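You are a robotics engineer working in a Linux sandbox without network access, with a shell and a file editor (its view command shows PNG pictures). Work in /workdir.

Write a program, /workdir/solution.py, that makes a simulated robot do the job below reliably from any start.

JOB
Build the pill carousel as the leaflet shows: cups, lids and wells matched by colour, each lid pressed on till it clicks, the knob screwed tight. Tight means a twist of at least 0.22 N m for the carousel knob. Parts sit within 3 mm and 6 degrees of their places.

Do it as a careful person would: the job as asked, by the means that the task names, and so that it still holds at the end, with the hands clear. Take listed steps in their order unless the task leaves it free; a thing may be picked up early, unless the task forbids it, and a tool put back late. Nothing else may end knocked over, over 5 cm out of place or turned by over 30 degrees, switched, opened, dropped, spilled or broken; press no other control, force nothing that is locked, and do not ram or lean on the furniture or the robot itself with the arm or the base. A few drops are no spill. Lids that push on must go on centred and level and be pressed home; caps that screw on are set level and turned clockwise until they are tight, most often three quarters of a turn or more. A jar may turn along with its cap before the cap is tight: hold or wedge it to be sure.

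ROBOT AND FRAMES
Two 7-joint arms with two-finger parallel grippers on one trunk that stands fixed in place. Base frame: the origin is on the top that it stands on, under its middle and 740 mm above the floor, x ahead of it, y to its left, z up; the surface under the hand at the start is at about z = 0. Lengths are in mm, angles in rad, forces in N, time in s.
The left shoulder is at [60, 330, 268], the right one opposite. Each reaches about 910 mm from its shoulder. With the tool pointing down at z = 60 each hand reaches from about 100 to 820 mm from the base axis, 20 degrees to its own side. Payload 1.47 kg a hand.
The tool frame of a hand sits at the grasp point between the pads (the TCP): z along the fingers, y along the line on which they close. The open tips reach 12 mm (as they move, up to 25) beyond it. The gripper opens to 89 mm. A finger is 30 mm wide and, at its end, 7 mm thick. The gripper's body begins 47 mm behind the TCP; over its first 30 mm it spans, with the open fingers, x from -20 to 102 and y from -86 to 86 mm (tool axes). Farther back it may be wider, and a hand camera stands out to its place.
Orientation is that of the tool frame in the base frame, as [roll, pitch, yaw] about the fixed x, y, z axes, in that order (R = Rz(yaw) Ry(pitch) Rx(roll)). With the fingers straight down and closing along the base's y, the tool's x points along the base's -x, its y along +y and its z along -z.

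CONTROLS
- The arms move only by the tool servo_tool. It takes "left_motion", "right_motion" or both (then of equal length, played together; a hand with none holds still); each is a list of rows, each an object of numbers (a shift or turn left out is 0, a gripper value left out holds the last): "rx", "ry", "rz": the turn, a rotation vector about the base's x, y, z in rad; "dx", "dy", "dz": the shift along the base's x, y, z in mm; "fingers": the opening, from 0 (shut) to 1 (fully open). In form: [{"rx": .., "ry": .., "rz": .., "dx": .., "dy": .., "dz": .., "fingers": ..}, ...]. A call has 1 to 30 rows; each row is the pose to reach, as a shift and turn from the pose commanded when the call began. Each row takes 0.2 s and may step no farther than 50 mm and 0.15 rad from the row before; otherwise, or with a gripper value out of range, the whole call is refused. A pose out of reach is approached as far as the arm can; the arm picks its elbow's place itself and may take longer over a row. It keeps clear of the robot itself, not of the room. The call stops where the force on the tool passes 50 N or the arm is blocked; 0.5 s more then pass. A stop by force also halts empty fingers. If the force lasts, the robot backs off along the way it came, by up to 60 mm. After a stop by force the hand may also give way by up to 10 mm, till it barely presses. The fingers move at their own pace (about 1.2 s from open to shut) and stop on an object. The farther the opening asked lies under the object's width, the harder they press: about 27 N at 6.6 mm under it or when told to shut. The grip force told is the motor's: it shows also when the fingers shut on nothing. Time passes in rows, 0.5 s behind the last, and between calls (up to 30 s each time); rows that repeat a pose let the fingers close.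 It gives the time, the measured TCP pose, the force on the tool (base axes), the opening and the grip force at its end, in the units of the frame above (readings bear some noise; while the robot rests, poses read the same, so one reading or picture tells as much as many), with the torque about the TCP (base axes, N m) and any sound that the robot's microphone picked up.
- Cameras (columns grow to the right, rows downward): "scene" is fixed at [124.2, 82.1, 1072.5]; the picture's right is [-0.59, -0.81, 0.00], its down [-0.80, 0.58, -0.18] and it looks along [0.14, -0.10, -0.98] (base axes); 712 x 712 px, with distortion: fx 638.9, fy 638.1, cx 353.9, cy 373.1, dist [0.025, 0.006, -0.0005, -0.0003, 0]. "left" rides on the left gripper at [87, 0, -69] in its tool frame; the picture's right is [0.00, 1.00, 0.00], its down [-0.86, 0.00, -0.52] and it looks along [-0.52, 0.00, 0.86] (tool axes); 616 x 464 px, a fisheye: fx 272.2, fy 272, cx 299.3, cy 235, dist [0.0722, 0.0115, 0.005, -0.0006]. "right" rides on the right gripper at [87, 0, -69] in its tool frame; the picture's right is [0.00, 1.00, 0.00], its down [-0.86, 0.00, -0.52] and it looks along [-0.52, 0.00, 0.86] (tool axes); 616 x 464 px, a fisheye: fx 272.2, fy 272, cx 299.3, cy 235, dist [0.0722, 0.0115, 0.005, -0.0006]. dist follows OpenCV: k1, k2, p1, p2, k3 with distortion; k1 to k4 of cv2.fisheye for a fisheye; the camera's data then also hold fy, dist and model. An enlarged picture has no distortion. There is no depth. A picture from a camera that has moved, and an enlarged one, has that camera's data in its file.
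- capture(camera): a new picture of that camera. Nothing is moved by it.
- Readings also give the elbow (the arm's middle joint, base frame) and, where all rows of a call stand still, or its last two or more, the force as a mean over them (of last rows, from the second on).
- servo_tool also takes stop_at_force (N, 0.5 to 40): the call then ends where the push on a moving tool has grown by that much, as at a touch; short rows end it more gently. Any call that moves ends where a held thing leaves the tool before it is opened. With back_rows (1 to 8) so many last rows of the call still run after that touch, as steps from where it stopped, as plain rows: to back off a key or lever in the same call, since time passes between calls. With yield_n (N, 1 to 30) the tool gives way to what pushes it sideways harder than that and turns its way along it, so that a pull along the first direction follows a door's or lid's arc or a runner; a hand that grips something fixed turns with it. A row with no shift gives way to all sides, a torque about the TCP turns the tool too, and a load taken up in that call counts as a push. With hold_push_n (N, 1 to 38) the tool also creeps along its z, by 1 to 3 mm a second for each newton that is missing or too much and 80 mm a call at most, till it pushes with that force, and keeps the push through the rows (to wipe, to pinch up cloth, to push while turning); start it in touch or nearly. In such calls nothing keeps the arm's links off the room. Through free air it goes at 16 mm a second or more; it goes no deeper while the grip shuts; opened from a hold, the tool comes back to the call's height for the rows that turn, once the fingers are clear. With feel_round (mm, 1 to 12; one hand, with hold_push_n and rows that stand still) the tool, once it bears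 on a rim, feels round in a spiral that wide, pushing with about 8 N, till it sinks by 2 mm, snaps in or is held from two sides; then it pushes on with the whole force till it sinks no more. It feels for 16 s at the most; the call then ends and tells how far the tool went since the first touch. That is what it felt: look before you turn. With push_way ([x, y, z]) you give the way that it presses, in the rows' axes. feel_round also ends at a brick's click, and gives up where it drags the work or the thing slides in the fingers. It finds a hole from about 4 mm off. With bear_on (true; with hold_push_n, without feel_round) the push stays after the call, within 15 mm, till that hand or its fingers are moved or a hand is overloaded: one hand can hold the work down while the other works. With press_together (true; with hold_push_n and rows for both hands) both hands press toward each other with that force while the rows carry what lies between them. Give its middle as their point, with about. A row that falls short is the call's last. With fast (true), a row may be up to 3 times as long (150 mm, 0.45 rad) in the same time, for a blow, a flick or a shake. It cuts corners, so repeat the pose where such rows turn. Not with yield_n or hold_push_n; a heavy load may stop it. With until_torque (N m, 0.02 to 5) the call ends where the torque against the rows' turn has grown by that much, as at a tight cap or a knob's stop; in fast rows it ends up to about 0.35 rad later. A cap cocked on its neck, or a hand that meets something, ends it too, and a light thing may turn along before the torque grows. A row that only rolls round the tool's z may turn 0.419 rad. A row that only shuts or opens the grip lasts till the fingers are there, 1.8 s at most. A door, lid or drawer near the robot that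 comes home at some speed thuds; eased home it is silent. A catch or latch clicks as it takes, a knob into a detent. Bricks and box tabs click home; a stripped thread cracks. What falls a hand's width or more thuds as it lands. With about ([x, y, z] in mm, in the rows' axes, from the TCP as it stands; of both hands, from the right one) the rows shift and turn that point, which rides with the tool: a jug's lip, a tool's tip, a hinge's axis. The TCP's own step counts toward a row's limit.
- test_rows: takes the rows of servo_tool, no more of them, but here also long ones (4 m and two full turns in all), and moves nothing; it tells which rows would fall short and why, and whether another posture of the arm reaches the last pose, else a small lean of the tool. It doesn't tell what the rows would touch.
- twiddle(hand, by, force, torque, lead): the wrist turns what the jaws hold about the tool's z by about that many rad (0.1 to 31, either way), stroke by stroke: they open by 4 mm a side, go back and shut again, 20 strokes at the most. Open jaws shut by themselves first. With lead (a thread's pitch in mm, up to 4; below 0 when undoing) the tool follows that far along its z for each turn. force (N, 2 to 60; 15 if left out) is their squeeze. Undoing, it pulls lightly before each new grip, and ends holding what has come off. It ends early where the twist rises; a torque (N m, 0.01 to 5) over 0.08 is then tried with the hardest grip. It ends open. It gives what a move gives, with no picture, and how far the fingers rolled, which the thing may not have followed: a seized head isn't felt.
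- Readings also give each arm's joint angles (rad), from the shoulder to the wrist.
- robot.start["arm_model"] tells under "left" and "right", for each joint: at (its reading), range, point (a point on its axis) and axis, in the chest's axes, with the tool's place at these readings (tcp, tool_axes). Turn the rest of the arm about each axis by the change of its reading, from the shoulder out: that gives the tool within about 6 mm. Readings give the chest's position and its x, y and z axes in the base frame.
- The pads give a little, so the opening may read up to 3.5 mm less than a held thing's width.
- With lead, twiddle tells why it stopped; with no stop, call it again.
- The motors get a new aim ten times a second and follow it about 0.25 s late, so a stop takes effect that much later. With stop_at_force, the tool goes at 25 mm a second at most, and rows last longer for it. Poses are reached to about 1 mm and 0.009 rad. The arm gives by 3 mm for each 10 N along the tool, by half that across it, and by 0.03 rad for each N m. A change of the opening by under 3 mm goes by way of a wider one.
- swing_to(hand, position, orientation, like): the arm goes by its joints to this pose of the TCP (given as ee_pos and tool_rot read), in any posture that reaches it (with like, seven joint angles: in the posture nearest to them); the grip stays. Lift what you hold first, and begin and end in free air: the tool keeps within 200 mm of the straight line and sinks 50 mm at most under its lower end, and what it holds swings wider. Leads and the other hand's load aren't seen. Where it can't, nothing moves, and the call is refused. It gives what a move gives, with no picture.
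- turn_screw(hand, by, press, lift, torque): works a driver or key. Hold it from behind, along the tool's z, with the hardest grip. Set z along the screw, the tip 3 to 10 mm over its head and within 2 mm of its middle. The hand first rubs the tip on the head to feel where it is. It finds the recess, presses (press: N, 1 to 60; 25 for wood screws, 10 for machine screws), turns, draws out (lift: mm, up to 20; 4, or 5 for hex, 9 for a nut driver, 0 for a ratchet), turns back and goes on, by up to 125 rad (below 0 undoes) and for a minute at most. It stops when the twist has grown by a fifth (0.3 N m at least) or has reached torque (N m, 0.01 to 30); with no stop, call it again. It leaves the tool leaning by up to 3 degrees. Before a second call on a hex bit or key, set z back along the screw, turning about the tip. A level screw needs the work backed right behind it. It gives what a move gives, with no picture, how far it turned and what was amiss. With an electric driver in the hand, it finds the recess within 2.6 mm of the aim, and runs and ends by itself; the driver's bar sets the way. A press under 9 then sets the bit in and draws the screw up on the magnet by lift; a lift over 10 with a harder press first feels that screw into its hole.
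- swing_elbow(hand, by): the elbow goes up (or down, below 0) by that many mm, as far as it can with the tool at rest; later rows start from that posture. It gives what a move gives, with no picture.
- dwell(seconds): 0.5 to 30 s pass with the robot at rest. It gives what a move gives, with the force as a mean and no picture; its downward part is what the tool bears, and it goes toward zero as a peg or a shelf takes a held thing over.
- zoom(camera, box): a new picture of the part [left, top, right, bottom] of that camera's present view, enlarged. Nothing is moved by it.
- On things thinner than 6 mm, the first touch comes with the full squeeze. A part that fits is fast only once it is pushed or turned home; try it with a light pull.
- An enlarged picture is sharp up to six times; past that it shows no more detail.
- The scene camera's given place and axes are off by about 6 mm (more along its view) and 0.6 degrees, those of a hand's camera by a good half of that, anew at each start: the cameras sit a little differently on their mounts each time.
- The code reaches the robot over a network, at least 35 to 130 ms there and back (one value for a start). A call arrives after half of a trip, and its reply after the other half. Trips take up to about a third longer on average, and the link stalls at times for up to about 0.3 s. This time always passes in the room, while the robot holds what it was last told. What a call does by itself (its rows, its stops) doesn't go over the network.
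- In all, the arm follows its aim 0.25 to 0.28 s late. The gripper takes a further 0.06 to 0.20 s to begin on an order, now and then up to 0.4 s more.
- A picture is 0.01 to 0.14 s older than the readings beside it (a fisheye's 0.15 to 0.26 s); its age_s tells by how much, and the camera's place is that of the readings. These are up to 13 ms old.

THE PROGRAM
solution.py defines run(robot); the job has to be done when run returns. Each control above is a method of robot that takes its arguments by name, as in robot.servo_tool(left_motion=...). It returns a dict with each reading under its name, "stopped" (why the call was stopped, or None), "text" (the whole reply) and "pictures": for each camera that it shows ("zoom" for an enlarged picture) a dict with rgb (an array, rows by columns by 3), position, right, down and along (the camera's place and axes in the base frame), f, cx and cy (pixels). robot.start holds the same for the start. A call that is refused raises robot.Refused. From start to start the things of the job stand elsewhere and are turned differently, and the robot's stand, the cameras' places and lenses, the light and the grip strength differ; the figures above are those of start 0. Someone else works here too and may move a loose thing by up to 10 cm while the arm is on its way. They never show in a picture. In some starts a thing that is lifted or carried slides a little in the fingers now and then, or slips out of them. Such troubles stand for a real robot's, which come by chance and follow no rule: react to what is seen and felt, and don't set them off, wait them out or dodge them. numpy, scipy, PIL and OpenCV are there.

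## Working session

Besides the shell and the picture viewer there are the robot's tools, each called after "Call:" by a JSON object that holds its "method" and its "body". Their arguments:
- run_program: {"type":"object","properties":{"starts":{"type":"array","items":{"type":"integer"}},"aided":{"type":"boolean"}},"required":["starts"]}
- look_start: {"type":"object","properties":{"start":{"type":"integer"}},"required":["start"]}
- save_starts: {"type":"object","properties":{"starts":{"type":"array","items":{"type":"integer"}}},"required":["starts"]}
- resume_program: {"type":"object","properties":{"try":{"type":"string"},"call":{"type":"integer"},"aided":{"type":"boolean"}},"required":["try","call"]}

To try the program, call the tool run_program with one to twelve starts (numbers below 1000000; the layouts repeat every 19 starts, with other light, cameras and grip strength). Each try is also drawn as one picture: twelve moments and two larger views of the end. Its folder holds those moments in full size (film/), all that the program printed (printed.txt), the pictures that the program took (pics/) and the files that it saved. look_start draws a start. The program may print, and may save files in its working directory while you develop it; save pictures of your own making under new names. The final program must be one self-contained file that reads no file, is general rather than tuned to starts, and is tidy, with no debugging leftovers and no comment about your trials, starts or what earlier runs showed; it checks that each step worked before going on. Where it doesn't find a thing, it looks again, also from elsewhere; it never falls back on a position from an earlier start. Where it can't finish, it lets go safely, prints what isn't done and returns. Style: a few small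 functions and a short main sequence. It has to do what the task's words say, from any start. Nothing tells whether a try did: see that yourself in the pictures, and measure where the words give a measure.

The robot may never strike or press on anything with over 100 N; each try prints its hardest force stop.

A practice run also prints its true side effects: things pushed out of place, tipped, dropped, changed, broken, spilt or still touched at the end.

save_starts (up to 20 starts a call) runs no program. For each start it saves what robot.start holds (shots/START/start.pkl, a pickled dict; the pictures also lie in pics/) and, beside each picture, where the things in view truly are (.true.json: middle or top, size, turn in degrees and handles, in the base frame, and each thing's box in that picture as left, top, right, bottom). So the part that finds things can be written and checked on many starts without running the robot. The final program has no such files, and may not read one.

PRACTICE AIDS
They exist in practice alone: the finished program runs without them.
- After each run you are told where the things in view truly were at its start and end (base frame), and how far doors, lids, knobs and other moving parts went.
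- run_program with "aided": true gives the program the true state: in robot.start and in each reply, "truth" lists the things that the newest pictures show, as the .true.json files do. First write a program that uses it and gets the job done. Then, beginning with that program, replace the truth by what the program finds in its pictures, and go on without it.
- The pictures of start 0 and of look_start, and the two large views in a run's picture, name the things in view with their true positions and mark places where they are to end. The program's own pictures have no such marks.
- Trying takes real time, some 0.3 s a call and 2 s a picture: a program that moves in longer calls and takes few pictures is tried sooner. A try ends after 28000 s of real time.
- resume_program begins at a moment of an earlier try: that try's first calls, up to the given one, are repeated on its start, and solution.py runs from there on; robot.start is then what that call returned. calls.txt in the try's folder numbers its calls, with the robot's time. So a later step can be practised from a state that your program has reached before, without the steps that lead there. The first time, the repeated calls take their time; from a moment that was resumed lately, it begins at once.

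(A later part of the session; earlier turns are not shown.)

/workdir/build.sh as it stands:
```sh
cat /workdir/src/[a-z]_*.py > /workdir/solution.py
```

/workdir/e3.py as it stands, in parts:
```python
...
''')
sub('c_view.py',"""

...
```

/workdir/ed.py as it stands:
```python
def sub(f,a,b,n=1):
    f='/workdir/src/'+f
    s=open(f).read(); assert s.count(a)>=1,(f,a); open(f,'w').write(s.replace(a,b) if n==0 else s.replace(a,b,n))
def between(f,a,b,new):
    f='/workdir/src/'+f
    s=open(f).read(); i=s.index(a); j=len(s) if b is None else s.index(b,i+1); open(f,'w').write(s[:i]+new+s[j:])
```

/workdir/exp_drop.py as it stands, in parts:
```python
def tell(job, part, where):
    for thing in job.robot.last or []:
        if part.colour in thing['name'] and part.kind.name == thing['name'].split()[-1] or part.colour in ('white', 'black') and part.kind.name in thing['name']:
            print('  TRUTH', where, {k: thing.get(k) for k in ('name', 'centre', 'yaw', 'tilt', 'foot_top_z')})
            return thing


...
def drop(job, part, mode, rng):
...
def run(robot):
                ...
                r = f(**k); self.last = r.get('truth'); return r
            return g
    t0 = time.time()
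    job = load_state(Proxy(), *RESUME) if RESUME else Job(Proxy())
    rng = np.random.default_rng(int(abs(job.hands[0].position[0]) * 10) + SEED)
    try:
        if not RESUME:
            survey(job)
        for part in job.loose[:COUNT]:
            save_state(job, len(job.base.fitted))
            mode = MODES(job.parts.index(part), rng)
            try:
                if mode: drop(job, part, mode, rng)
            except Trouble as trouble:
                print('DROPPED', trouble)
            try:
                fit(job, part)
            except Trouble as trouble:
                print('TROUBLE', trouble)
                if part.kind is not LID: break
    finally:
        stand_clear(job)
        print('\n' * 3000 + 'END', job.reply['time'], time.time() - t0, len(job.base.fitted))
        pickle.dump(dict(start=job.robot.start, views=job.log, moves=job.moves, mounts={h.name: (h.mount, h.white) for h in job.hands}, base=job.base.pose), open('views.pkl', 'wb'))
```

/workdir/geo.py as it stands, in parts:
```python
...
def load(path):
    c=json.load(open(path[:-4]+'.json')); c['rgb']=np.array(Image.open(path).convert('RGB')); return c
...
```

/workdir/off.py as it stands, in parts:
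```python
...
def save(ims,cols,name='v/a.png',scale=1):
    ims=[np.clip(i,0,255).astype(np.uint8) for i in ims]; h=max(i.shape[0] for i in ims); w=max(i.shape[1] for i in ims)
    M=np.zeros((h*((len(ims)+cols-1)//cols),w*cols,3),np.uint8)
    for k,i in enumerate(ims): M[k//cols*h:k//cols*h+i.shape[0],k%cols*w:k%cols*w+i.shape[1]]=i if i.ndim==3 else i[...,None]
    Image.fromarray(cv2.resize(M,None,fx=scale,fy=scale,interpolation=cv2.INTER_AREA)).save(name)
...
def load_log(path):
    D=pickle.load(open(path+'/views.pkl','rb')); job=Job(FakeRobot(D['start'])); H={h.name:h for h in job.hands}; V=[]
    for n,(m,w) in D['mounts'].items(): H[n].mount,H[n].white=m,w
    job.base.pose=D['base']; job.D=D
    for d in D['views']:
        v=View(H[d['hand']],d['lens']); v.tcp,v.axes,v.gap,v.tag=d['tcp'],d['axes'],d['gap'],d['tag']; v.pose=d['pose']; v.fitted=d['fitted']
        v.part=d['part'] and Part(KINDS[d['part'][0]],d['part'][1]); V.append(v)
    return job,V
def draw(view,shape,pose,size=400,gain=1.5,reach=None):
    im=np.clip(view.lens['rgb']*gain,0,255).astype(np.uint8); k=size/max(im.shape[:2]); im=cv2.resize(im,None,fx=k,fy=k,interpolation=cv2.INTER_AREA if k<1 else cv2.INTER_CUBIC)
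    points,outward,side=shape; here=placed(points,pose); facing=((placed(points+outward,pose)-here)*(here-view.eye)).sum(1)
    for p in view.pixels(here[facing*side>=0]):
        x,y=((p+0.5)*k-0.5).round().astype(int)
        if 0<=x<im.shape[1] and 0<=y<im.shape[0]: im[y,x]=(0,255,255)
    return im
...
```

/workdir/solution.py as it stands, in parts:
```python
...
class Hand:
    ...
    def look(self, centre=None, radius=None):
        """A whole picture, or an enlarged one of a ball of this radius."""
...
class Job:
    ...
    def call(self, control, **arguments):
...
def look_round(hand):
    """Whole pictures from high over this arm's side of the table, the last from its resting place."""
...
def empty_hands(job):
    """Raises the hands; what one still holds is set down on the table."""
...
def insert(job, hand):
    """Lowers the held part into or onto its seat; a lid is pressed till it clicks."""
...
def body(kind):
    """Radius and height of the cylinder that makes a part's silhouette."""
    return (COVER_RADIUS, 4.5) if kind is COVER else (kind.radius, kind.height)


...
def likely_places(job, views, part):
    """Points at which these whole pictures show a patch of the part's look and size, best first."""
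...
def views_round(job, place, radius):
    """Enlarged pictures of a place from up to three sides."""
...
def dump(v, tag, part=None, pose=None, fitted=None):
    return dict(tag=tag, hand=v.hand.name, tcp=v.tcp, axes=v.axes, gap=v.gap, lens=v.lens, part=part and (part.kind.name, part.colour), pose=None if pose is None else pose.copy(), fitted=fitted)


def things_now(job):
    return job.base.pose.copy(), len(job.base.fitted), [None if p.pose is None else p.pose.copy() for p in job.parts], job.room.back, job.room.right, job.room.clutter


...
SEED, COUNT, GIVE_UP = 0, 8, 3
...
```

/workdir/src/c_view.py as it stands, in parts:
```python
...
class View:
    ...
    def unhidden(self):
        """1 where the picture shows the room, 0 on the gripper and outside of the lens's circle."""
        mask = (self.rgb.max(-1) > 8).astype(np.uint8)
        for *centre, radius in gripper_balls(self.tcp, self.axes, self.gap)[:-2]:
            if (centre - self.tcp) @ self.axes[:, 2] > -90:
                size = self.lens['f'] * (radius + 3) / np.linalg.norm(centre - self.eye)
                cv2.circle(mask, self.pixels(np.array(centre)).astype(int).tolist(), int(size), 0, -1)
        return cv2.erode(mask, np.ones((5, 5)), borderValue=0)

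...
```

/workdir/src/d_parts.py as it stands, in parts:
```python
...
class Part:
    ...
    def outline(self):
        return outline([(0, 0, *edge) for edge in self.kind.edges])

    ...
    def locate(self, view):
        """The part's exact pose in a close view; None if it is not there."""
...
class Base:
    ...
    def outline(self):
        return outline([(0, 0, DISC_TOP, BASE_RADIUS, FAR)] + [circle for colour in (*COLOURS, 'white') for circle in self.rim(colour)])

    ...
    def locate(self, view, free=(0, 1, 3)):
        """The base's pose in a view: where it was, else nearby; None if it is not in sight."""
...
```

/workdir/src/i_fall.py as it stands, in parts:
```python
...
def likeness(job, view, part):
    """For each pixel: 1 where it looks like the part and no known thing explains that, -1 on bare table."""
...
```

```bash
cd /workdir; cat > brief.sh <<'E'
grep -v '^$' runs/$1/printed.txt | grep -vE "^     (base|held|in|seated)|mount|^  found" | sed "s/array//g;s/np.float64//g;s/'name': //;s/'centre': //;s/, 'foot_top_z'.*//;s/  */ /g;s/\([0-9]\.[0-9][0-9]\)[0-9]*/\1/g" | cut -c1-${2:-150}
E
sh brief.sh 032_start31; echo; sh brief.sh 032_start32
```

```text
-- call 49 state 0
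100 take the green cup left [505.67 133.11 0. 0. 0. 0. ] (0.91, 0.32) tilt 0.00 gap 34.0 grip Grip(foot=([ 0.57, -0. , 44.5 ]), yaw=(-2.26), tilt=(-7.
DROP the green cup side [280. 22. 139.62] tilt 1.35
 > 139.8 servo_tool heard: thud
DROPPED the green cup is not in the fingers
 places [(0.49, ([258., 12., 12.]))]
 silhouette the green cup 3 [258.1 14.76 0.01 0.78 -0.15] [-153, -215, -181] inside 0.70 beside 0.00
 hollow [0.9 1. ]
 hollow []
 TRUTH inspect {'green pill cup', [258.0, 14.0, 26.0], 'yaw': -10.0, 'tilt': 45
 FOUND middle [258.1 14.76 26.89] lean 45 toward -9
 turn the green cup left [243.45 16.97 12.01 -0.15 0.12 0.77] Grip(foot=([-7.85, 0. , 34.48]), yaw=0.0, tilt=(0.38), width=34) [230. 47.]
176 take the green cup left [243.45 16.97 12.01 -0.15 0.12 0.77] (0.91, 0.32) tilt -0.40 gap 34.0 grip Grip(foot=([-8.14, 0. , 33.83]), yaw=0.0, tilt=
 silhouette the green cup 3 [230.73 47.47 0. 0. 0. ] [-110, -110, -43] inside 0.37 beside 0.00
 hollow [1. 1. 1.]
 hollow []
 TRUTH inspect {'green pill cup', [231.0, 48.0, 21.0], 'yaw': 40.0, 'tilt': 0
 FOUND middle [230.73 47.47 21. ] lean 0 toward 0
222 take the green cup left [230.68 47.62 0. 0. 0. 0. ] (0.84, 0.23) tilt -0.00 gap 33.4 grip Grip(foot=([ 0.68, -0. , 44.5 ]), yaw=(-1.57), tilt=(-3.
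-- call 112 state 1
255 take the yellow cup left [390. 42. 0. 0. 0. 0.] tilt -0.60 gap 33.1 grip Grip(foot=([-15.34, 0. , 26.12]), yaw=0.0, tilt=(0.97), width=34)
DROP the yellow cup flip [480. -78. 143.62] tilt 1.70
 > 265.7 servo_tool heard: thud
DROPPED the yellow cup is not in the fingers
 places [(0.47, ([ 434., -200., 12.])), (0.46, ([ 438., -180., 40.])), (0.22, ([ 438., -160., 70.]))]
 silhouette the yellow cup 3 [ 439.62 -182.89 0. 0. 0. ] [-224, -225, -164] inside 0.76 beside 0.00
 hollow [1. 1. 1.]
 hollow []
 TRUTH inspect {'yellow pill cup', [440.0, -183.0, 21.0], 'yaw': -31.0, 'tilt': 0
 FOUND middle [ 439.62 -182.89 21. ] lean 0 toward 0
310 take the yellow cup right [ 439.76 -182.82 0. 0. 0. 0. ] (0.97, 0.09) tilt -0.00 gap 34.0 grip Grip(foot=([ 0.06, 0. , 44.7 ]), yaw=(3.14), tilt=(
-- call 154 state 2
342 take the orange cup right [465.16 0.25 0. 0. 0. 0. ] (0.93, 0.28) tilt -0.00 gap 33.8 grip Grip(foot=([ 0.16, 0. , 45.3 ]), yaw=(2.44), tilt=(1.48
DROP the orange cup base [ 372.29 -122.08 175. ] tilt -0.05
DROPPED the orange cup is not in the fingers
 places [(0.44, ([ 350., -124., 12.])), (0.4, ([ 362., -124., 40.])), (0.38, ([ 350., -124., 70.])), (0.38, ([ 310., -144., 12.]))]
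 silhouette the orange cup 3 [ 369.9 -121.45 53.22 0.01 1.97] [-34, -155, -39] inside 0.62 beside 0.00
 hollow [1. 0.7 1. ]
 hollow []
 TRUTH inspect {'orange pill cup', [370.0, -121.0, 77.0], 'yaw': -28.0, 'tilt': 0
 FOUND middle [ 369.9 -121.45 74.32] lean 0 toward 113
 turn the orange cup right [ 369.95 -121.57 53.33 1.97 -0.01 -0. ] Grip(foot=([ 2.03, 0. , 35.9 ]), yaw=0.0, tilt=(-0.09), width=34) [ 455. -103.]
387 take the orange cup right [ 369.95 -121.57 53.33 1.97 -0.01 -0. ] (0.93, 0.28) tilt -0.10 gap 33.5 grip Grip(foot=([ 1.64, 0. , 35.09]), yaw=0.0, 
 silhouette the orange cup 3 [ 455.62 -103.43 0. 0. 0. ] [-258, -257, -167] inside 0.87 beside 0.00
 hollow [1. 1. 1.]
 hollow []
 TRUTH inspect {'orange pill cup', [455.0, -103.0, 21.0], 'yaw': -40.0, 'tilt': 0
 FOUND middle [ 455.62 -103.43 21. ] lean 0 toward 0
431 take the orange cup right [ 455.6 -103.33 0. 0. 0. 0. ] (0.87, 0.31) tilt -0.00 gap 33.6 grip Grip(foot=([-0.13, 0. , 45.2 ]), yaw=(2.61), tilt=(-
-- call 213 state 3
464 take the red cup right [400.91 108.41 0. 0. 0. 0. ] (0.9, 0.29) tilt -0.00 gap 34.2 grip Grip(foot=([-0.09, 0. , 45.4 ]), yaw=(2.26), tilt=(-9.25e
DROP the red cup side [330. -3. 140.25] tilt 1.35
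 > 508.4 servo_tool heard: thud
DROPPED the red cup is not in the fingers
 places [(0.44, ([322., -4., 12.]))]
 silhouette the red cup 3 [330.4 -11.15 0. 1.57 -0.59] [-157, -249, -249] inside 0.79 beside 0.00
 hollow [0.9]
 hollow [0.35]
 TRUTH inspect {'red pill cup', [330.0, -11.0, 17.0], 'yaw': -123.0, 'tilt': 90
 FOUND middle [330.4 -11.15 17. ] lean 90 toward -34
 turn the red cup left [313.01 0.62 17. -0.59 0.88 1.3 ] Grip(foot=([-18.43, 0. , 26.07]), yaw=0.0, tilt=(1.07), width=34) [305. -3.]
551 take the red cup left [313.01 0.62 17. -0.59 0.88 1.3 ] (0.9, 0.29) tilt -0.50 gap 32.9 grip Grip(foot=([-18.7 , 0. , 25.94]), yaw=0.0, tilt=(1.07
 silhouette the red cup 3 [304.53 -2.71 0. 0. 0. ] [-241, -241, -157] inside 0.82 beside 0.00
 hollow [1. 1. 1.]
 hollow []
 TRUTH inspect {'red pill cup', [304.0, -3.0, 21.0], 'yaw': 165.0, 'tilt': 0
 FOUND middle [304.53 -2.71 21. ] lean 0 toward 0
600 take the red cup left [304.3 -3.03 0. 0. 0. 0. ] (0.84, 0.29) tilt 0.00 gap 33.5 grip Grip(foot=([-0.04, -0. , 45.5 ]), yaw=(-2.26), tilt=(5.62e-1
-- call 280 state 4
632 take the grey cup left [281.99 88.73 0. 0. 0. 0. ] (0.89, 0.2) tilt 0.00 gap 32.9 grip Grip(foot=([ 0.16, -0. , 45.1 ]), yaw=(-2.26), tilt=(-3.00e
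DROP the grey cup side [330. -3. 141.5] tilt 1.35
 > 671.4 servo_tool heard: thud
DROPPED the grey cup is not in the fingers
 places [(0.48, ([298., 20., 12.])), (0.41, ([454., 184., 12.])), (0.32, ([270., 288., 12.])), (0.23, ([342., 368., 12.]))]
 silhouette the grey cup 3 [333.57 55.64 69.98 0.6 0.35] [81, 82, 126] inside -0.83 beside 0.01
 TRUTH inspect {'grey pill cup', [305.0, 15.0, 21.0], 'yaw': 48.0, 'tilt': 0
 silhouette the grey cup 3 [489.66 148.34 69.96 0.6 -1.62] [172, 69, 177] inside -0.48 beside 0.00
 TRUTH inspect {'grey pill cup', [305.0, 15.0, 21.0], 'yaw': 48.0, 'tilt': 0
 silhouette the grey cup 3 [305.66 323.59 69.98 0.89 -1.54] [107, 87, 129] inside -0.47 beside 0.01
 TRUTH inspect {'grey pill cup', [305.0, 15.0, 21.0], 'yaw': 48.0, 'tilt': 0
 silhouette the grey cup 3 [306.34 369.99 69.87 0.69 2.56] [61, 65, 73] inside -0.28 beside 0.04
 TRUTH inspect {'grey pill cup', [305.0, 15.0, 21.0], 'yaw': 48.0, 'tilt': 0
 places [(0.49, ([302., 20., 12.])), (0.39, ([454., 184., 12.])), (0.31, ([270., 288., 12.])), (0.24, ([342., 368., 12.]))]
 places [(0.5, ([302., 16., 12.])), (0.26, ([270., 288., 12.])), (0.21, ([434., 396., 12.])), (0.21, ([338., 288., 12.]))]
 silhouette the grey cup 3 [427.62 360.35 12.69 0.08 0.98] [-88, -107, -59] inside 0.34 beside 0.16
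 TRUTH inspect {'grey pill cup', [305.0, 15.0, 21.0], 'yaw': 48.0, 'tilt': 0
 silhouette the grey cup 3 [302.34 293.19 69.93 0.68 2.73] [116, 36, 130] inside -0.08 beside 0.00
 TRUTH inspect {'grey pill cup', [305.0, 15.0, 21.0], 'yaw': 48.0, 'tilt': 0
 places [(0.45, ([302., 16., 12.])), (0.29, ([270., 288., 12.])), (0.25, ([338., 288., 12.])), (0.21, ([ 490., -728., 12.]))]
 silhouette the grey cup 2 [ 467.59 -763.32 0. 1.57 -0.19] [-234, -243, -236] inside 0.99 beside 0.94
 TRUTH inspect {'grey pill cup', [305.0, 15.0, 21.0], 'yaw': 48.0, 'tilt': 0
 places [(0.4, ([302., 16., 12.])), (0.21, ([ 490., -728., 12.])), (0.21, ([358., 264., 12.])), (0.21, ([ 638., -728., 12.]))]
 silhouette the grey cup 3 [393.64 294.85 64. 0.56 -0.22] [115, 45, 125] inside -0.40 beside 0.01
 TRUTH inspect {'grey pill cup', [305.0, 15.0, 21.0], 'yaw': 48.0, 'tilt': 0
 TRUTH inspect {'grey pill cup', [305.0, 15.0, 21.0], 'yaw': 48.0, 'tilt': 0
AGAIN the grey cup is not to be found
 places [(0.43, ([ 778., -492., 12.]))]
 TRUTH inspect {'grey pill cup', [305.0, 15.0, 21.0], 'yaw': 48.0, 'tilt': 0
 places [(0.4, ([ 778., -492., 12.])), (0.36, ([306., 16., 12.])), (0.13, ([ 462., -728., 12.])), (0.13, ([ 530., -728., 12.]))]
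 silhouette the grey cup 3 [304.75 15.07 0. 0. 0. ] [73, 82, 117] inside -0.25 beside 0.00
 TRUTH inspect {'grey pill cup', [305.0, 15.0, 21.0], 'yaw': 48.0, 'tilt': 0
 TRUTH inspect {'grey pill cup', [305.0, 15.0, 21.0], 'yaw': 48.0, 'tilt': 0
 TRUTH inspect {'grey pill cup', [305.0, 15.0, 21.0], 'yaw': 48.0, 'tilt': 0
 places [(0.44, ([306., 16., 12.])), (0.4, ([ 778., -492., 12.])), (0.22, ([358., 264., 12.])), (0.17, ([358., 352., 12.]))]
 silhouette the grey cup 3 [379.65 295.62 69.21 0.68 0.6 ] [118, 38, 133] inside -0.36 beside 0.02
 TRUTH inspect {'grey pill cup', [305.0, 15.0, 21.0], 'yaw': 48.0, 'tilt': 0
 silhouette the grey cup 3 [381.26 374.44 70. 0.69 0.7 ] [62, 51, 74] inside -0.39 beside 0.00
 TRUTH inspect {'grey pill cup', [305.0, 15.0, 21.0], 'yaw': 48.0, 'tilt': 0
 places [(0.39, ([306., 20., 12.])), (0.34, ([ 782., -492., 12.])), (0.23, ([338., 288., 12.])), (0.23, ([358., 352., 12.]))]
 silhouette the grey cup 3 [302.33 293.39 69.94 0.68 -3.52] [115, 37, 128] inside -0.11 beside 0.00
 TRUTH inspect {'grey pill cup', [305.0, 15.0, 21.0], 'yaw': 48.0, 'tilt': 0
 places [(0.46, ([302., 16., 12.])), (0.32, ([ 782., -492., 12.])), (0.25, ([338., 288., 12.])), (0.23, ([270., 288., 12.]))]
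 silhouette the grey cup 3 [298.83 323.55 69.62 0.55 1.6 ] [102, 60, 123] inside -0.38 beside 0.03
 TRUTH inspect {'grey pill cup', [305.0, 15.0, 21.0], 'yaw': 48.0, 'tilt': 0
AGAIN the grey cup is not to be found
 places [(0.37, ([426., 384., 12.])), (0.25, ([518., 364., 12.])), (0.25, ([358., 352., 12.])), (0.23, ([258., 280., 12.]))]
 silhouette the grey cup 3 [425.36 356.97 11.65 0.23 2.8 ] [-147, -159, -129] inside 0.53 beside 0.12
 hollow [0.46 0.29 0.27]
 hollow []
 TRUTH inspect {'grey pill cup', [305.0, 15.0, 21.0], 'yaw': 48.0, 'tilt': 0
 FOUND middle [425.36 356.97 35.98] lean 13 toward 160
 leeway 10
 turn the grey cup left [429.89 355.37 15.54 2.8 -0.08 -0.22] Grip(foot=([-19.5 , 0. , 45.73]), yaw=0.0, tilt=(0.46), width=34) [430. 197.]
1179 take the grey cup left [429.89 355.37 15.54 2.8 -0.08 -0.22] (0.89, 0.2) tilt 0.70 gap 42.9 grip Grip(foot=([-19.17, 0. , 45.52]), yaw=0.0, tilt=
AGAIN the grey cup is not in the fingers
 places [(0.25, ([302., 12., 12.])), (0.21, ([ 614., -112., 12.])), (0.19, ([338., 156., 12.])), (0.19, ([258., 280., 12.]))]
 silhouette the grey cup 3 [337.66 -23.66 69.95 0.59 -1.3 ] [76, 48, 120] inside -0.52 beside 0.01
 TRUTH inspect {'grey pill cup', [305.0, 15.0, 21.0], 'yaw': 48.0, 'tilt': 0
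 silhouette the grey cup 3 [ 636.38 -132.83 10.08 0.17 -2.34] [-64, -74, -67] inside 0.22 beside 0.24
 TRUTH inspect {'grey pill cup', [305.0, 15.0, 21.0], 'yaw': 48.0, 'tilt': 0
 silhouette the grey cup 3 [326.3 161.34 0. 0. 0. ] [28, 79, 78] inside -0.09 beside 0.00
 TRUTH inspect {'grey pill cup', [305.0, 15.0, 21.0], 'yaw': 48.0, 'tilt': 0
 silhouette the grey cup 3 [293.66 315.5 69.38 0.48 1.36] [106, 49, 129] inside -0.41 beside 0.03
 TRUTH inspect {'grey pill cup', [305.0, 15.0, 21.0], 'yaw': 48.0, 'tilt': 0
 places [(0.38, ([302., 12., 12.])), (0.19, ([338., 156., 12.])), (0.19, ([258., 280., 12.])), (0.19, ([258., 348., 12.]))]
 silhouette the grey cup 3 [293.66 312.38 69.94 0.77 -1.92] [101, 75, 125] inside -0.46 beside 0.03
 TRUTH inspect {'grey pill cup', [305.0, 15.0, 21.0], 'yaw': 48.0, 'tilt': 0
 places [(0.43, ([302., 16., 12.])), (0.21, ([258., 272., 12.])), (0.2, ([258., 344., 12.])), (0.2, ([358., 264., 12.]))]
 silhouette the grey cup 3 [379.73 295.62 69.31 0.68 0.6 ] [120, 35, 135] inside -0.34 beside 0.02
 TRUTH inspect {'grey pill cup', [305.0, 15.0, 21.0], 'yaw': 48.0, 'tilt': 0
 places [(0.44, ([306., 16., 12.])), (0.26, ([ 466., -728., 12.])), (0.25, ([ 582., -728., 12.])), (0.24, ([358., 352., 12.]))]
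 TRUTH inspect {'grey pill cup', [305.0, 15.0, 21.0], 'yaw': 48.0, 'tilt': 0
 TRUTH inspect {'grey pill cup', [305.0, 15.0, 21.0], 'yaw': 48.0, 'tilt': 0
 silhouette the grey cup 3 [381.9 376.74 69.96 0.69 0.66] [60, 48, 72] inside -0.39 beside 0.00
 TRUTH inspect {'grey pill cup', [305.0, 15.0, 21.0], 'yaw': 48.0, 'tilt': 0
 places [(0.45, ([302., 16., 12.])), (0.26, ([ 466., -728., 12.])), (0.25, ([ 582., -728., 12.])), (0.22, ([358., 264., 12.]))]
AGAIN the grey cup is not to be found
TROUBLE the grey cup could not be fitted: the grey cup is not to be found
END 1511.1 1345.47 4

-- call 49 state 0
101 take the green cup left [537.04 265.11 0. 0. 0. 0. ] (0.88, 0.47) tilt 0.00 gap 33.6 grip Grip(foot=([ 0.1, -0. , 45.2]), yaw=(-2.96), tilt=(-4.51
DROP the green cup side [505. 43. 140.38] tilt 1.35
 > 140.4 servo_tool heard: thud
DROPPED the green cup is not in the fingers
 places [(0.45, ([ 510., -164., 12.]))]
 silhouette the green cup 3 [ 512.23 -157.53 0. 1.57 0.17] [-171, -236, -237] inside 0.75 beside 0.00
 hollow []
 hollow [0.81]
 TRUTH inspect {'green pill cup', [512.0, -157.0, 17.0], 'yaw': 99.0, 'tilt': 90
 FOUND middle [ 512.23 -157.53 17. ] lean 90 toward -170
 turn the green cup left [ 532.93 -153.98 17. 3.31 0.27 -1.55] Grip(foot=([-14.2 , 0. , 28.84]), yaw=(1.57), tilt=(0.79), width=42) shift [ 505. -107.
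190 take the green cup left [ 532.93 -153.98 17. 3.31 0.27 -1.55] (0.88, 0.47) tilt 0.80 gap 42.1 grip Grip(foot=([-13.93, 0. , 28.72]), yaw=(1.57), t
 silhouette the green cup 3 [ 503.79 -109.24 0. 1.57 -0.36] [-154, -252, -253] inside 0.81 beside 0.00
 hollow [0.5]
 hollow []
 TRUTH inspect {'green pill cup', [504.0, -109.0, 17.0], 'yaw': 70.0, 'tilt': 90
 FOUND middle [ 503.79 -109.24 17. ] lean 90 toward -20
 turn the green cup right [ 484.11 -101.89 17. -0.36 0.55 1.47] Grip(foot=([ 0., 0., 32.]), yaw=(1.57), tilt=(-1.11e-16), width=42) shift [ 505. -107.
245 take the green cup right [ 484.11 -101.89 17. -0.36 0.55 1.47] (0.88, 0.47) tilt -0.00 gap 42.1 grip Grip(foot=([ 0.36, 0. , 32. ]), yaw=(1.57), t
 silhouette the green cup 3 [ 503.46 -109.91 0. 1.57 -0.35] [-160, -255, -256] inside 0.81 beside 0.00
 hollow [0.77]
 hollow [0.27]
 TRUTH inspect {'green pill cup', [503.0, -110.0, 17.0], 'yaw': -110.0, 'tilt': 90
 FOUND middle [ 503.46 -109.91 17. ] lean 90 toward -20
 turn the green cup right [ 483.74 -102.7 17. -0.35 0.54 1.48] Grip(foot=([ 0., 0., 32.]), yaw=(1.57), tilt=(-1.11e-16), width=42) shift [ 505. -107.]
295 take the green cup right [ 483.74 -102.7 17. -0.35 0.54 1.48] (0.88, 0.47) tilt -0.00 gap 42.0 grip Grip(foot=([ 0.1, 0. , 32.7]), yaw=(1.57), til
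 silhouette the green cup 3 [ 504.97 -109.06 0. 1.57 -0.36] [-164, -261, -261] inside 0.83 beside 0.00
 hollow [0.35]
 hollow [0.81]
 TRUTH inspect {'green pill cup', [505.0, -109.0, 17.0], 'yaw': 70.0, 'tilt': 90
 FOUND middle [ 504.97 -109.06 17. ] lean 90 toward 159
 turn the green cup left [ 524.6 -116.51 17. 2.78 -0.56 -1.47] Grip(foot=([13.02, 0. , 35.57]), yaw=(0.0), tilt=(-0.63), width=34) [ 505. -107.]
345 take the green cup left [ 524.6 -116.51 17. 2.78 -0.56 -1.47] (0.88, 0.47) tilt 0.60 gap 33.1 grip Grip(foot=([13.33, 0. , 35.41]), yaw=(0.0), til
AGAIN the green cup is not in the fingers
 places [(0.53, ([ 558., -148., 12.])), (0.2, ([ 746., -272., 12.]))]
 > 351.2 swing_to stopped (left hand): the held thing left the tool; the commanded pose is now the measured one
AGAIN the left arm stopped on its way
 places [(0.53, ([ 558., -148., 12.])), (0.2, ([ 746., -272., 12.]))]
 silhouette the green cup 3 [ 553.33 -143.98 0. 0. 0. ] [-210, -210, -145] inside 0.81 beside 0.00
 hollow [1. 1. 1.]
 hollow []
 TRUTH inspect {'green pill cup', [553.0, -144.0, 21.0], 'yaw': 66.0, 'tilt': 0
 FOUND middle [ 553.33 -143.98 21. ] lean 0 toward 0
AGAIN the green cup is not where it was
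AGAIN the green cup is not where it was
TROUBLE the green cup could not be fitted: the green cup is not where it was
END 527.5 466.53 0
```

```bash
cd /workdir; export OMP_NUM_THREADS=1; cat >> off.py <<'E'

def load_fall(path):
    job,V=load_log(path)
    for v,d in zip(V,job.D['views']): v.things=d.get('things'); v.truth=d.get('truth')
    return job,V
def set_things(job,v):
    job.base.pose,n,poses,job.room.back,job.room.right,job.room.clutter=v.things
    job.base.fitted=job.parts[:n]
    for p,pose in zip(job.parts,poses): p.pose=pose
    job.room.things=[job.base,*job.parts]
    return next(p for p in job.parts if p.kind is v.part.kind and p.colour==v.part.colour)
def groups(V):
    G=[]
    for v in V:
        if v.tag=='inspect':
            if G and G[-1][-1].things is not None and np.allclose(G[-1][-1].pose,v.pose) and len(G[-1])<3 and G[-1][-1] is prev: G[-1].append(v)
            else: G.append([v])
        prev=v
    return G
def like_im(job,v,part,size=300):
    L=likeness(job,v,part); im=np.zeros(L.shape+(3,)); im[L>0.5]=(255,255,255); im[L<-0.5]=(120,80,0); im[(L<0)&(L>-0.5)]=(0,0,160)
    k=size/max(L.shape); return cv2.resize(im,None,fx=k,fy=k,interpolation=cv2.INTER_AREA)
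def pic(v,size=300,gain=1.5):
    k=size/max(v.rgb.shape[:2]); return cv2.resize(np.clip(v.lens['rgb']*gain,0,255),None,fx=k,fy=k,interpolation=cv2.INTER_AREA)
E
python - <<'E'
from off import *
job,V=load_fall('runs/032_start31'); G=[g for g in groups(V) if g[0].part.colour=='grey']
ims=[]
g=G[0]; part=set_things(job,g[0]); ims+=[pic(v) for v in g]+[like_im(job,g[0],part)]
for v in g: print(v.hand.table_tint,v.hand.white,v.rgb.shape)
g=[g for g in G if abs(g[0].pose[0]-426)<3][0]; ims+=[pic(v) for v in g]+[like_im(job,g[0],part)]
job,V=load_fall('runs/032_start32')
T=[v for v in V if v.tag=='take'][-2:]
for v in T:
    v.part.pose=v.pose; print(v.part.locate(v),v.part.note,v.tcp,v.axes[2]); ims.append(draw(v,v.part.outline(),v.pose,300))
G=groups(V); ims+=[pic(v) for v in G[1]][:2]
save(ims,4)
E
grep -n "" runs/032_start32/calls.txt | sed -n '150,165p' | cut -c1-150
```

```text
[0.21 0.37] [-0.04 -0.05] (616, 616, 3)
[0.21 0.37] [-0.04 -0.05] (616, 616, 3)
[0.21 0.37] [-0.04 -0.05] (616, 616, 3)
None (0.89, 9.0) [ 552.4 -144.1   87. ] [-0.24  0.   -0.97]
None (0.89, 9.0) [ 550.3 -143.5   87.2] [-0.24 -0.   -0.97]
150:150 348.9 s capture
151:151 351.2 s swing_to
152:152 352.4 s dwell
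153:153 352.5 s capture
154:154 356.1 s swing_to
155:155 357.2 s dwell
156:156 357.3 s zoom
157:157 360.5 s swing_to
158:158 361.6 s dwell
159:159 361.7 s zoom
160:160 367.2 s swing_to
161:161 368.3 s dwell
162:162 368.5 s zoom
163:163 383.9 s swing_to
164:164 389.3 s servo_tool
165:165 390.5 s dwell
```

View /workdir/v/a.png

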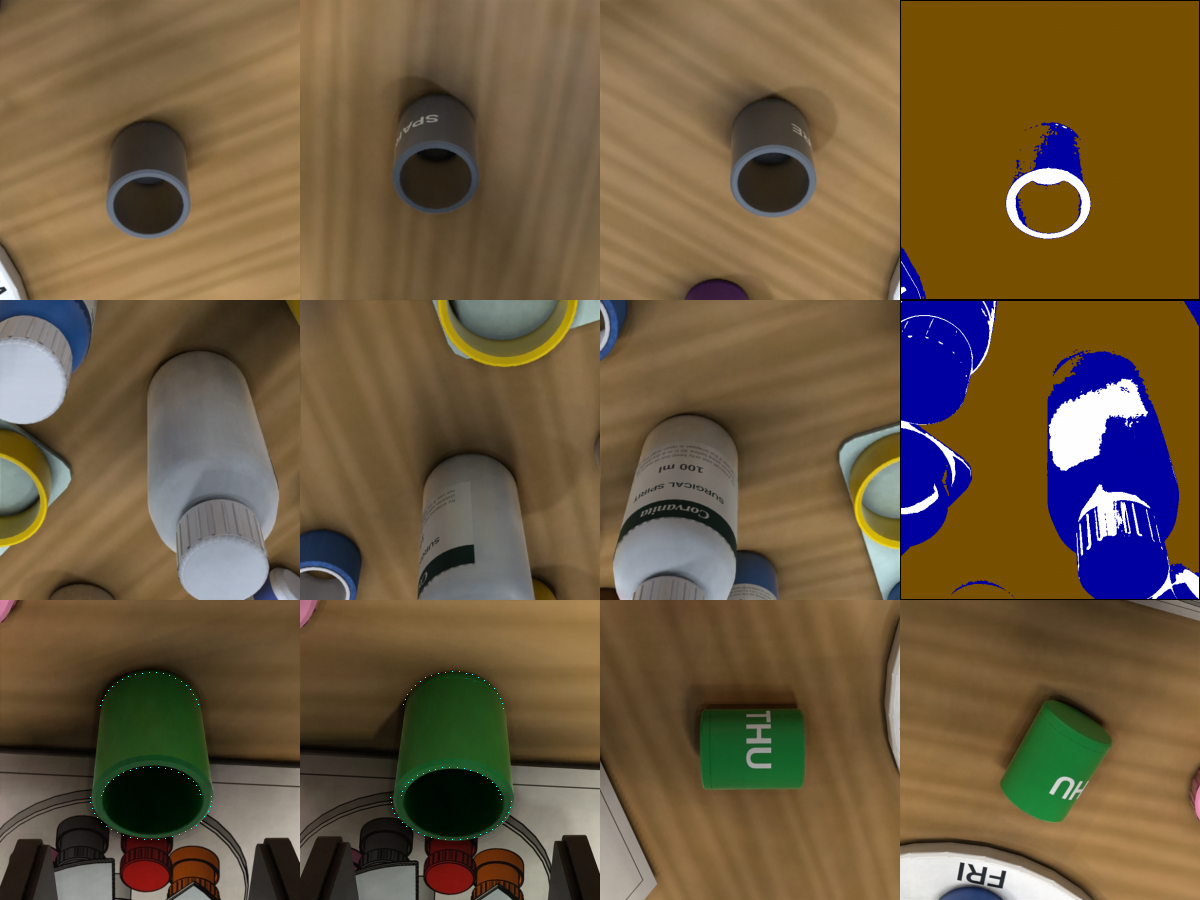

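```bash
cd /workdir; sed -n '141,151p' runs/032_start32/calls.txt | cut -c1-150; ls runs/032_start32/film runs/032_start32/pics | head -70 | tr '\n' ' '; python - <<'E'
import pickle,numpy as np
np.set_printoptions(precision=2,suppress=True,linewidth=200)
D=pickle.load(open('runs/032_start32/views.pkl','rb'))
for m in D['moves']:
    if 325<m[1]<352: print(m[0],m[1],m[2],m[4],m[5],m[8],m[10],m[11])
E
```

```text
141 327.3 s swing_to
142 330.1 s swing_to
143 333.6 s swing_to
144 335.3 s servo_tool
145 341.9 s servo_tool
146 344.0 s servo_tool
147 345.4 s servo_tool
148 347.7 s servo_tool
149 348.8 s dwell
150 348.9 s capture
151 351.2 s swing_to
runs/032_start32/film: 00_0s.png 01_20s.png 02_45s.png 03_65s.png 04_95s.png 05_143s.png 06_186s.png 07_229s.png 08_285s.png 09_342s.png 10_427s.png 11_528s.png  runs/032_start32/pics: 000_left.json 000_left.png 000_right.json 000_right.png 000_scene.json 000_scene.png 006_right.json 006_right.png 010_right.json 010_right.png 013_right.json 013_right.png 017_left.json 017_left.png 021_left.json 021_left.png 025_left.json 025_left.png 029_zoom.json 029_zoom.png 030_right.json 030_right.png 034_zoom.json 034_zoom.png 038_zoom.json 038_zoom.png 041_zoom.json 041_zoom.png 042_right.json 042_right.png 047_zoom.json 047_zoom.png 048_left.json 048_left.png 052_zoom.json 052_zoom.png 056_zoom.json 056_zoom.png 059_zoom.json 059_zoom.png 060_left.json 060_left.png 067_zoom.json 067_zoom.png 081_left.json 081_left.png 088_zoom.json 088_zoom.png 091_zoom.json 091_zoom.png 095_zoom.json 095_zoom.png 114_zoom.json 114_zoom.png 118_zoom.json left 335.3 [0. 0. 0.] 3 {} [ 498.1 -106.8  175.6] False [-0.5 -0.3 -0.2]
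left 341.9 [  -0.     -0.   -119.49] 30 {'stop_at_force': 5} [ 498.7 -107.2   55.1] False [-0.1 -0.5 -0.9]
left 344.0 [  0.   0. -25.] 7 {'stop_at_force': 5} [ 498.2 -107.3   30.4] False [ 0.6 -0.4  0.5]
left 345.4 [0. 0. 0.] 1 {} [ 498.2 -107.2   30.2] False [-0.3  0.2 -0.7]
left 347.7 [  0.     0.   144.49] 8 {} [ 498.9 -106.1  174.4] False [-0.6 -0.1 -0.4]
```

```bash
cd /workdir; cat > /tmp/e.py <<'E'
import sys; sys.path.insert(0,'/workdir')
from ed import *
sub('c_view.py','''        mask = (self.rgb.max(-1) > 8).astype(np.uint8)
''','''        lit = np.uint8(self.rgb.max(-1) > 8)
        mask = cv2.fillConvexPoly(lit, cv2.convexHull(cv2.findNonZero(lit)), 1)
''')
E
python /tmp/e.py; python - <<'E'
s=open('exp_drop.py').read()
i=s.index("        for part in job.loose[:COUNT]:"); j=s.index("    finally:")
s=s[:i]+'''        for k in (4, 12, 16, 18, 5, 10, 2, 13, 17):
            part = job.parts[k]
            mode = rng.choice(['real', 'base']) if k == 17 else rng.choice(['side', 'flip', 'base', 'real'], p=[.35, .35, .15, .15])
            try:
                drop(job, part, mode, rng)
            except Trouble as trouble:
                print('DROPPED', trouble)
            try:
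                empty_hands(job)
                job.call('dwell', seconds=3)
                truth = None
                hand = next(h for h in job.hands if not h.resting)
                view = hand.look(); truth = tell(job, part, 'hand')
                for box in ([0, 0, 400, 400], [312, 0, 712, 400], [0, 312, 400, 712], [312, 312, 712, 712], [250, 250, 460, 460]):
                    if truth is None:
                        job.robot.zoom(camera='scene', box=box); truth = tell(job, part, 'scene')
                if truth is None:
                    for place in likely_places(job, [view], part)[:2]:
                        hand.look(place, 80); truth = truth or tell(job, part, 'zoom')
                part.pose = None
                job.log.append(dict(dump(view, 'search', part), things=things_now(job), truth=truth))
                if truth is None: continue
                place = np.array(truth['centre']) + np.r_[rng.normal(0, 6, 2), 0]
                place[2] = min((12, 40, 70), key=lambda z: abs(z - place[2]))
                views = views_round(job, place, 40 + body(part.kind)[0])
                truth = tell(job, part, 'close') or truth
                job.log += [dict(dump(view, 'inspect', part, place), things=things_now(job), truth=truth) for view in views]
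                part.pose = np.r_[truth['centre'][:2], max(truth['centre'][2] - part.kind.height / 2, 0), 0, 0, 0]
            except Trouble as trouble:
                print('TROUBLE', trouble)
        for hand in job.hands:
            job.log += [dict(dump(view, 'round'), things=things_now(job)) for view in look_round(hand)]
'''+s[j:]
open('exp_data.py','w').write(s)
E
sh build.sh; cat exp_data.py >> solution.py; echo "SEED = 0" >> solution.py; python -c "import ast;ast.parse(open('solution.py').read());print('ok')"
```

```text
ok
```

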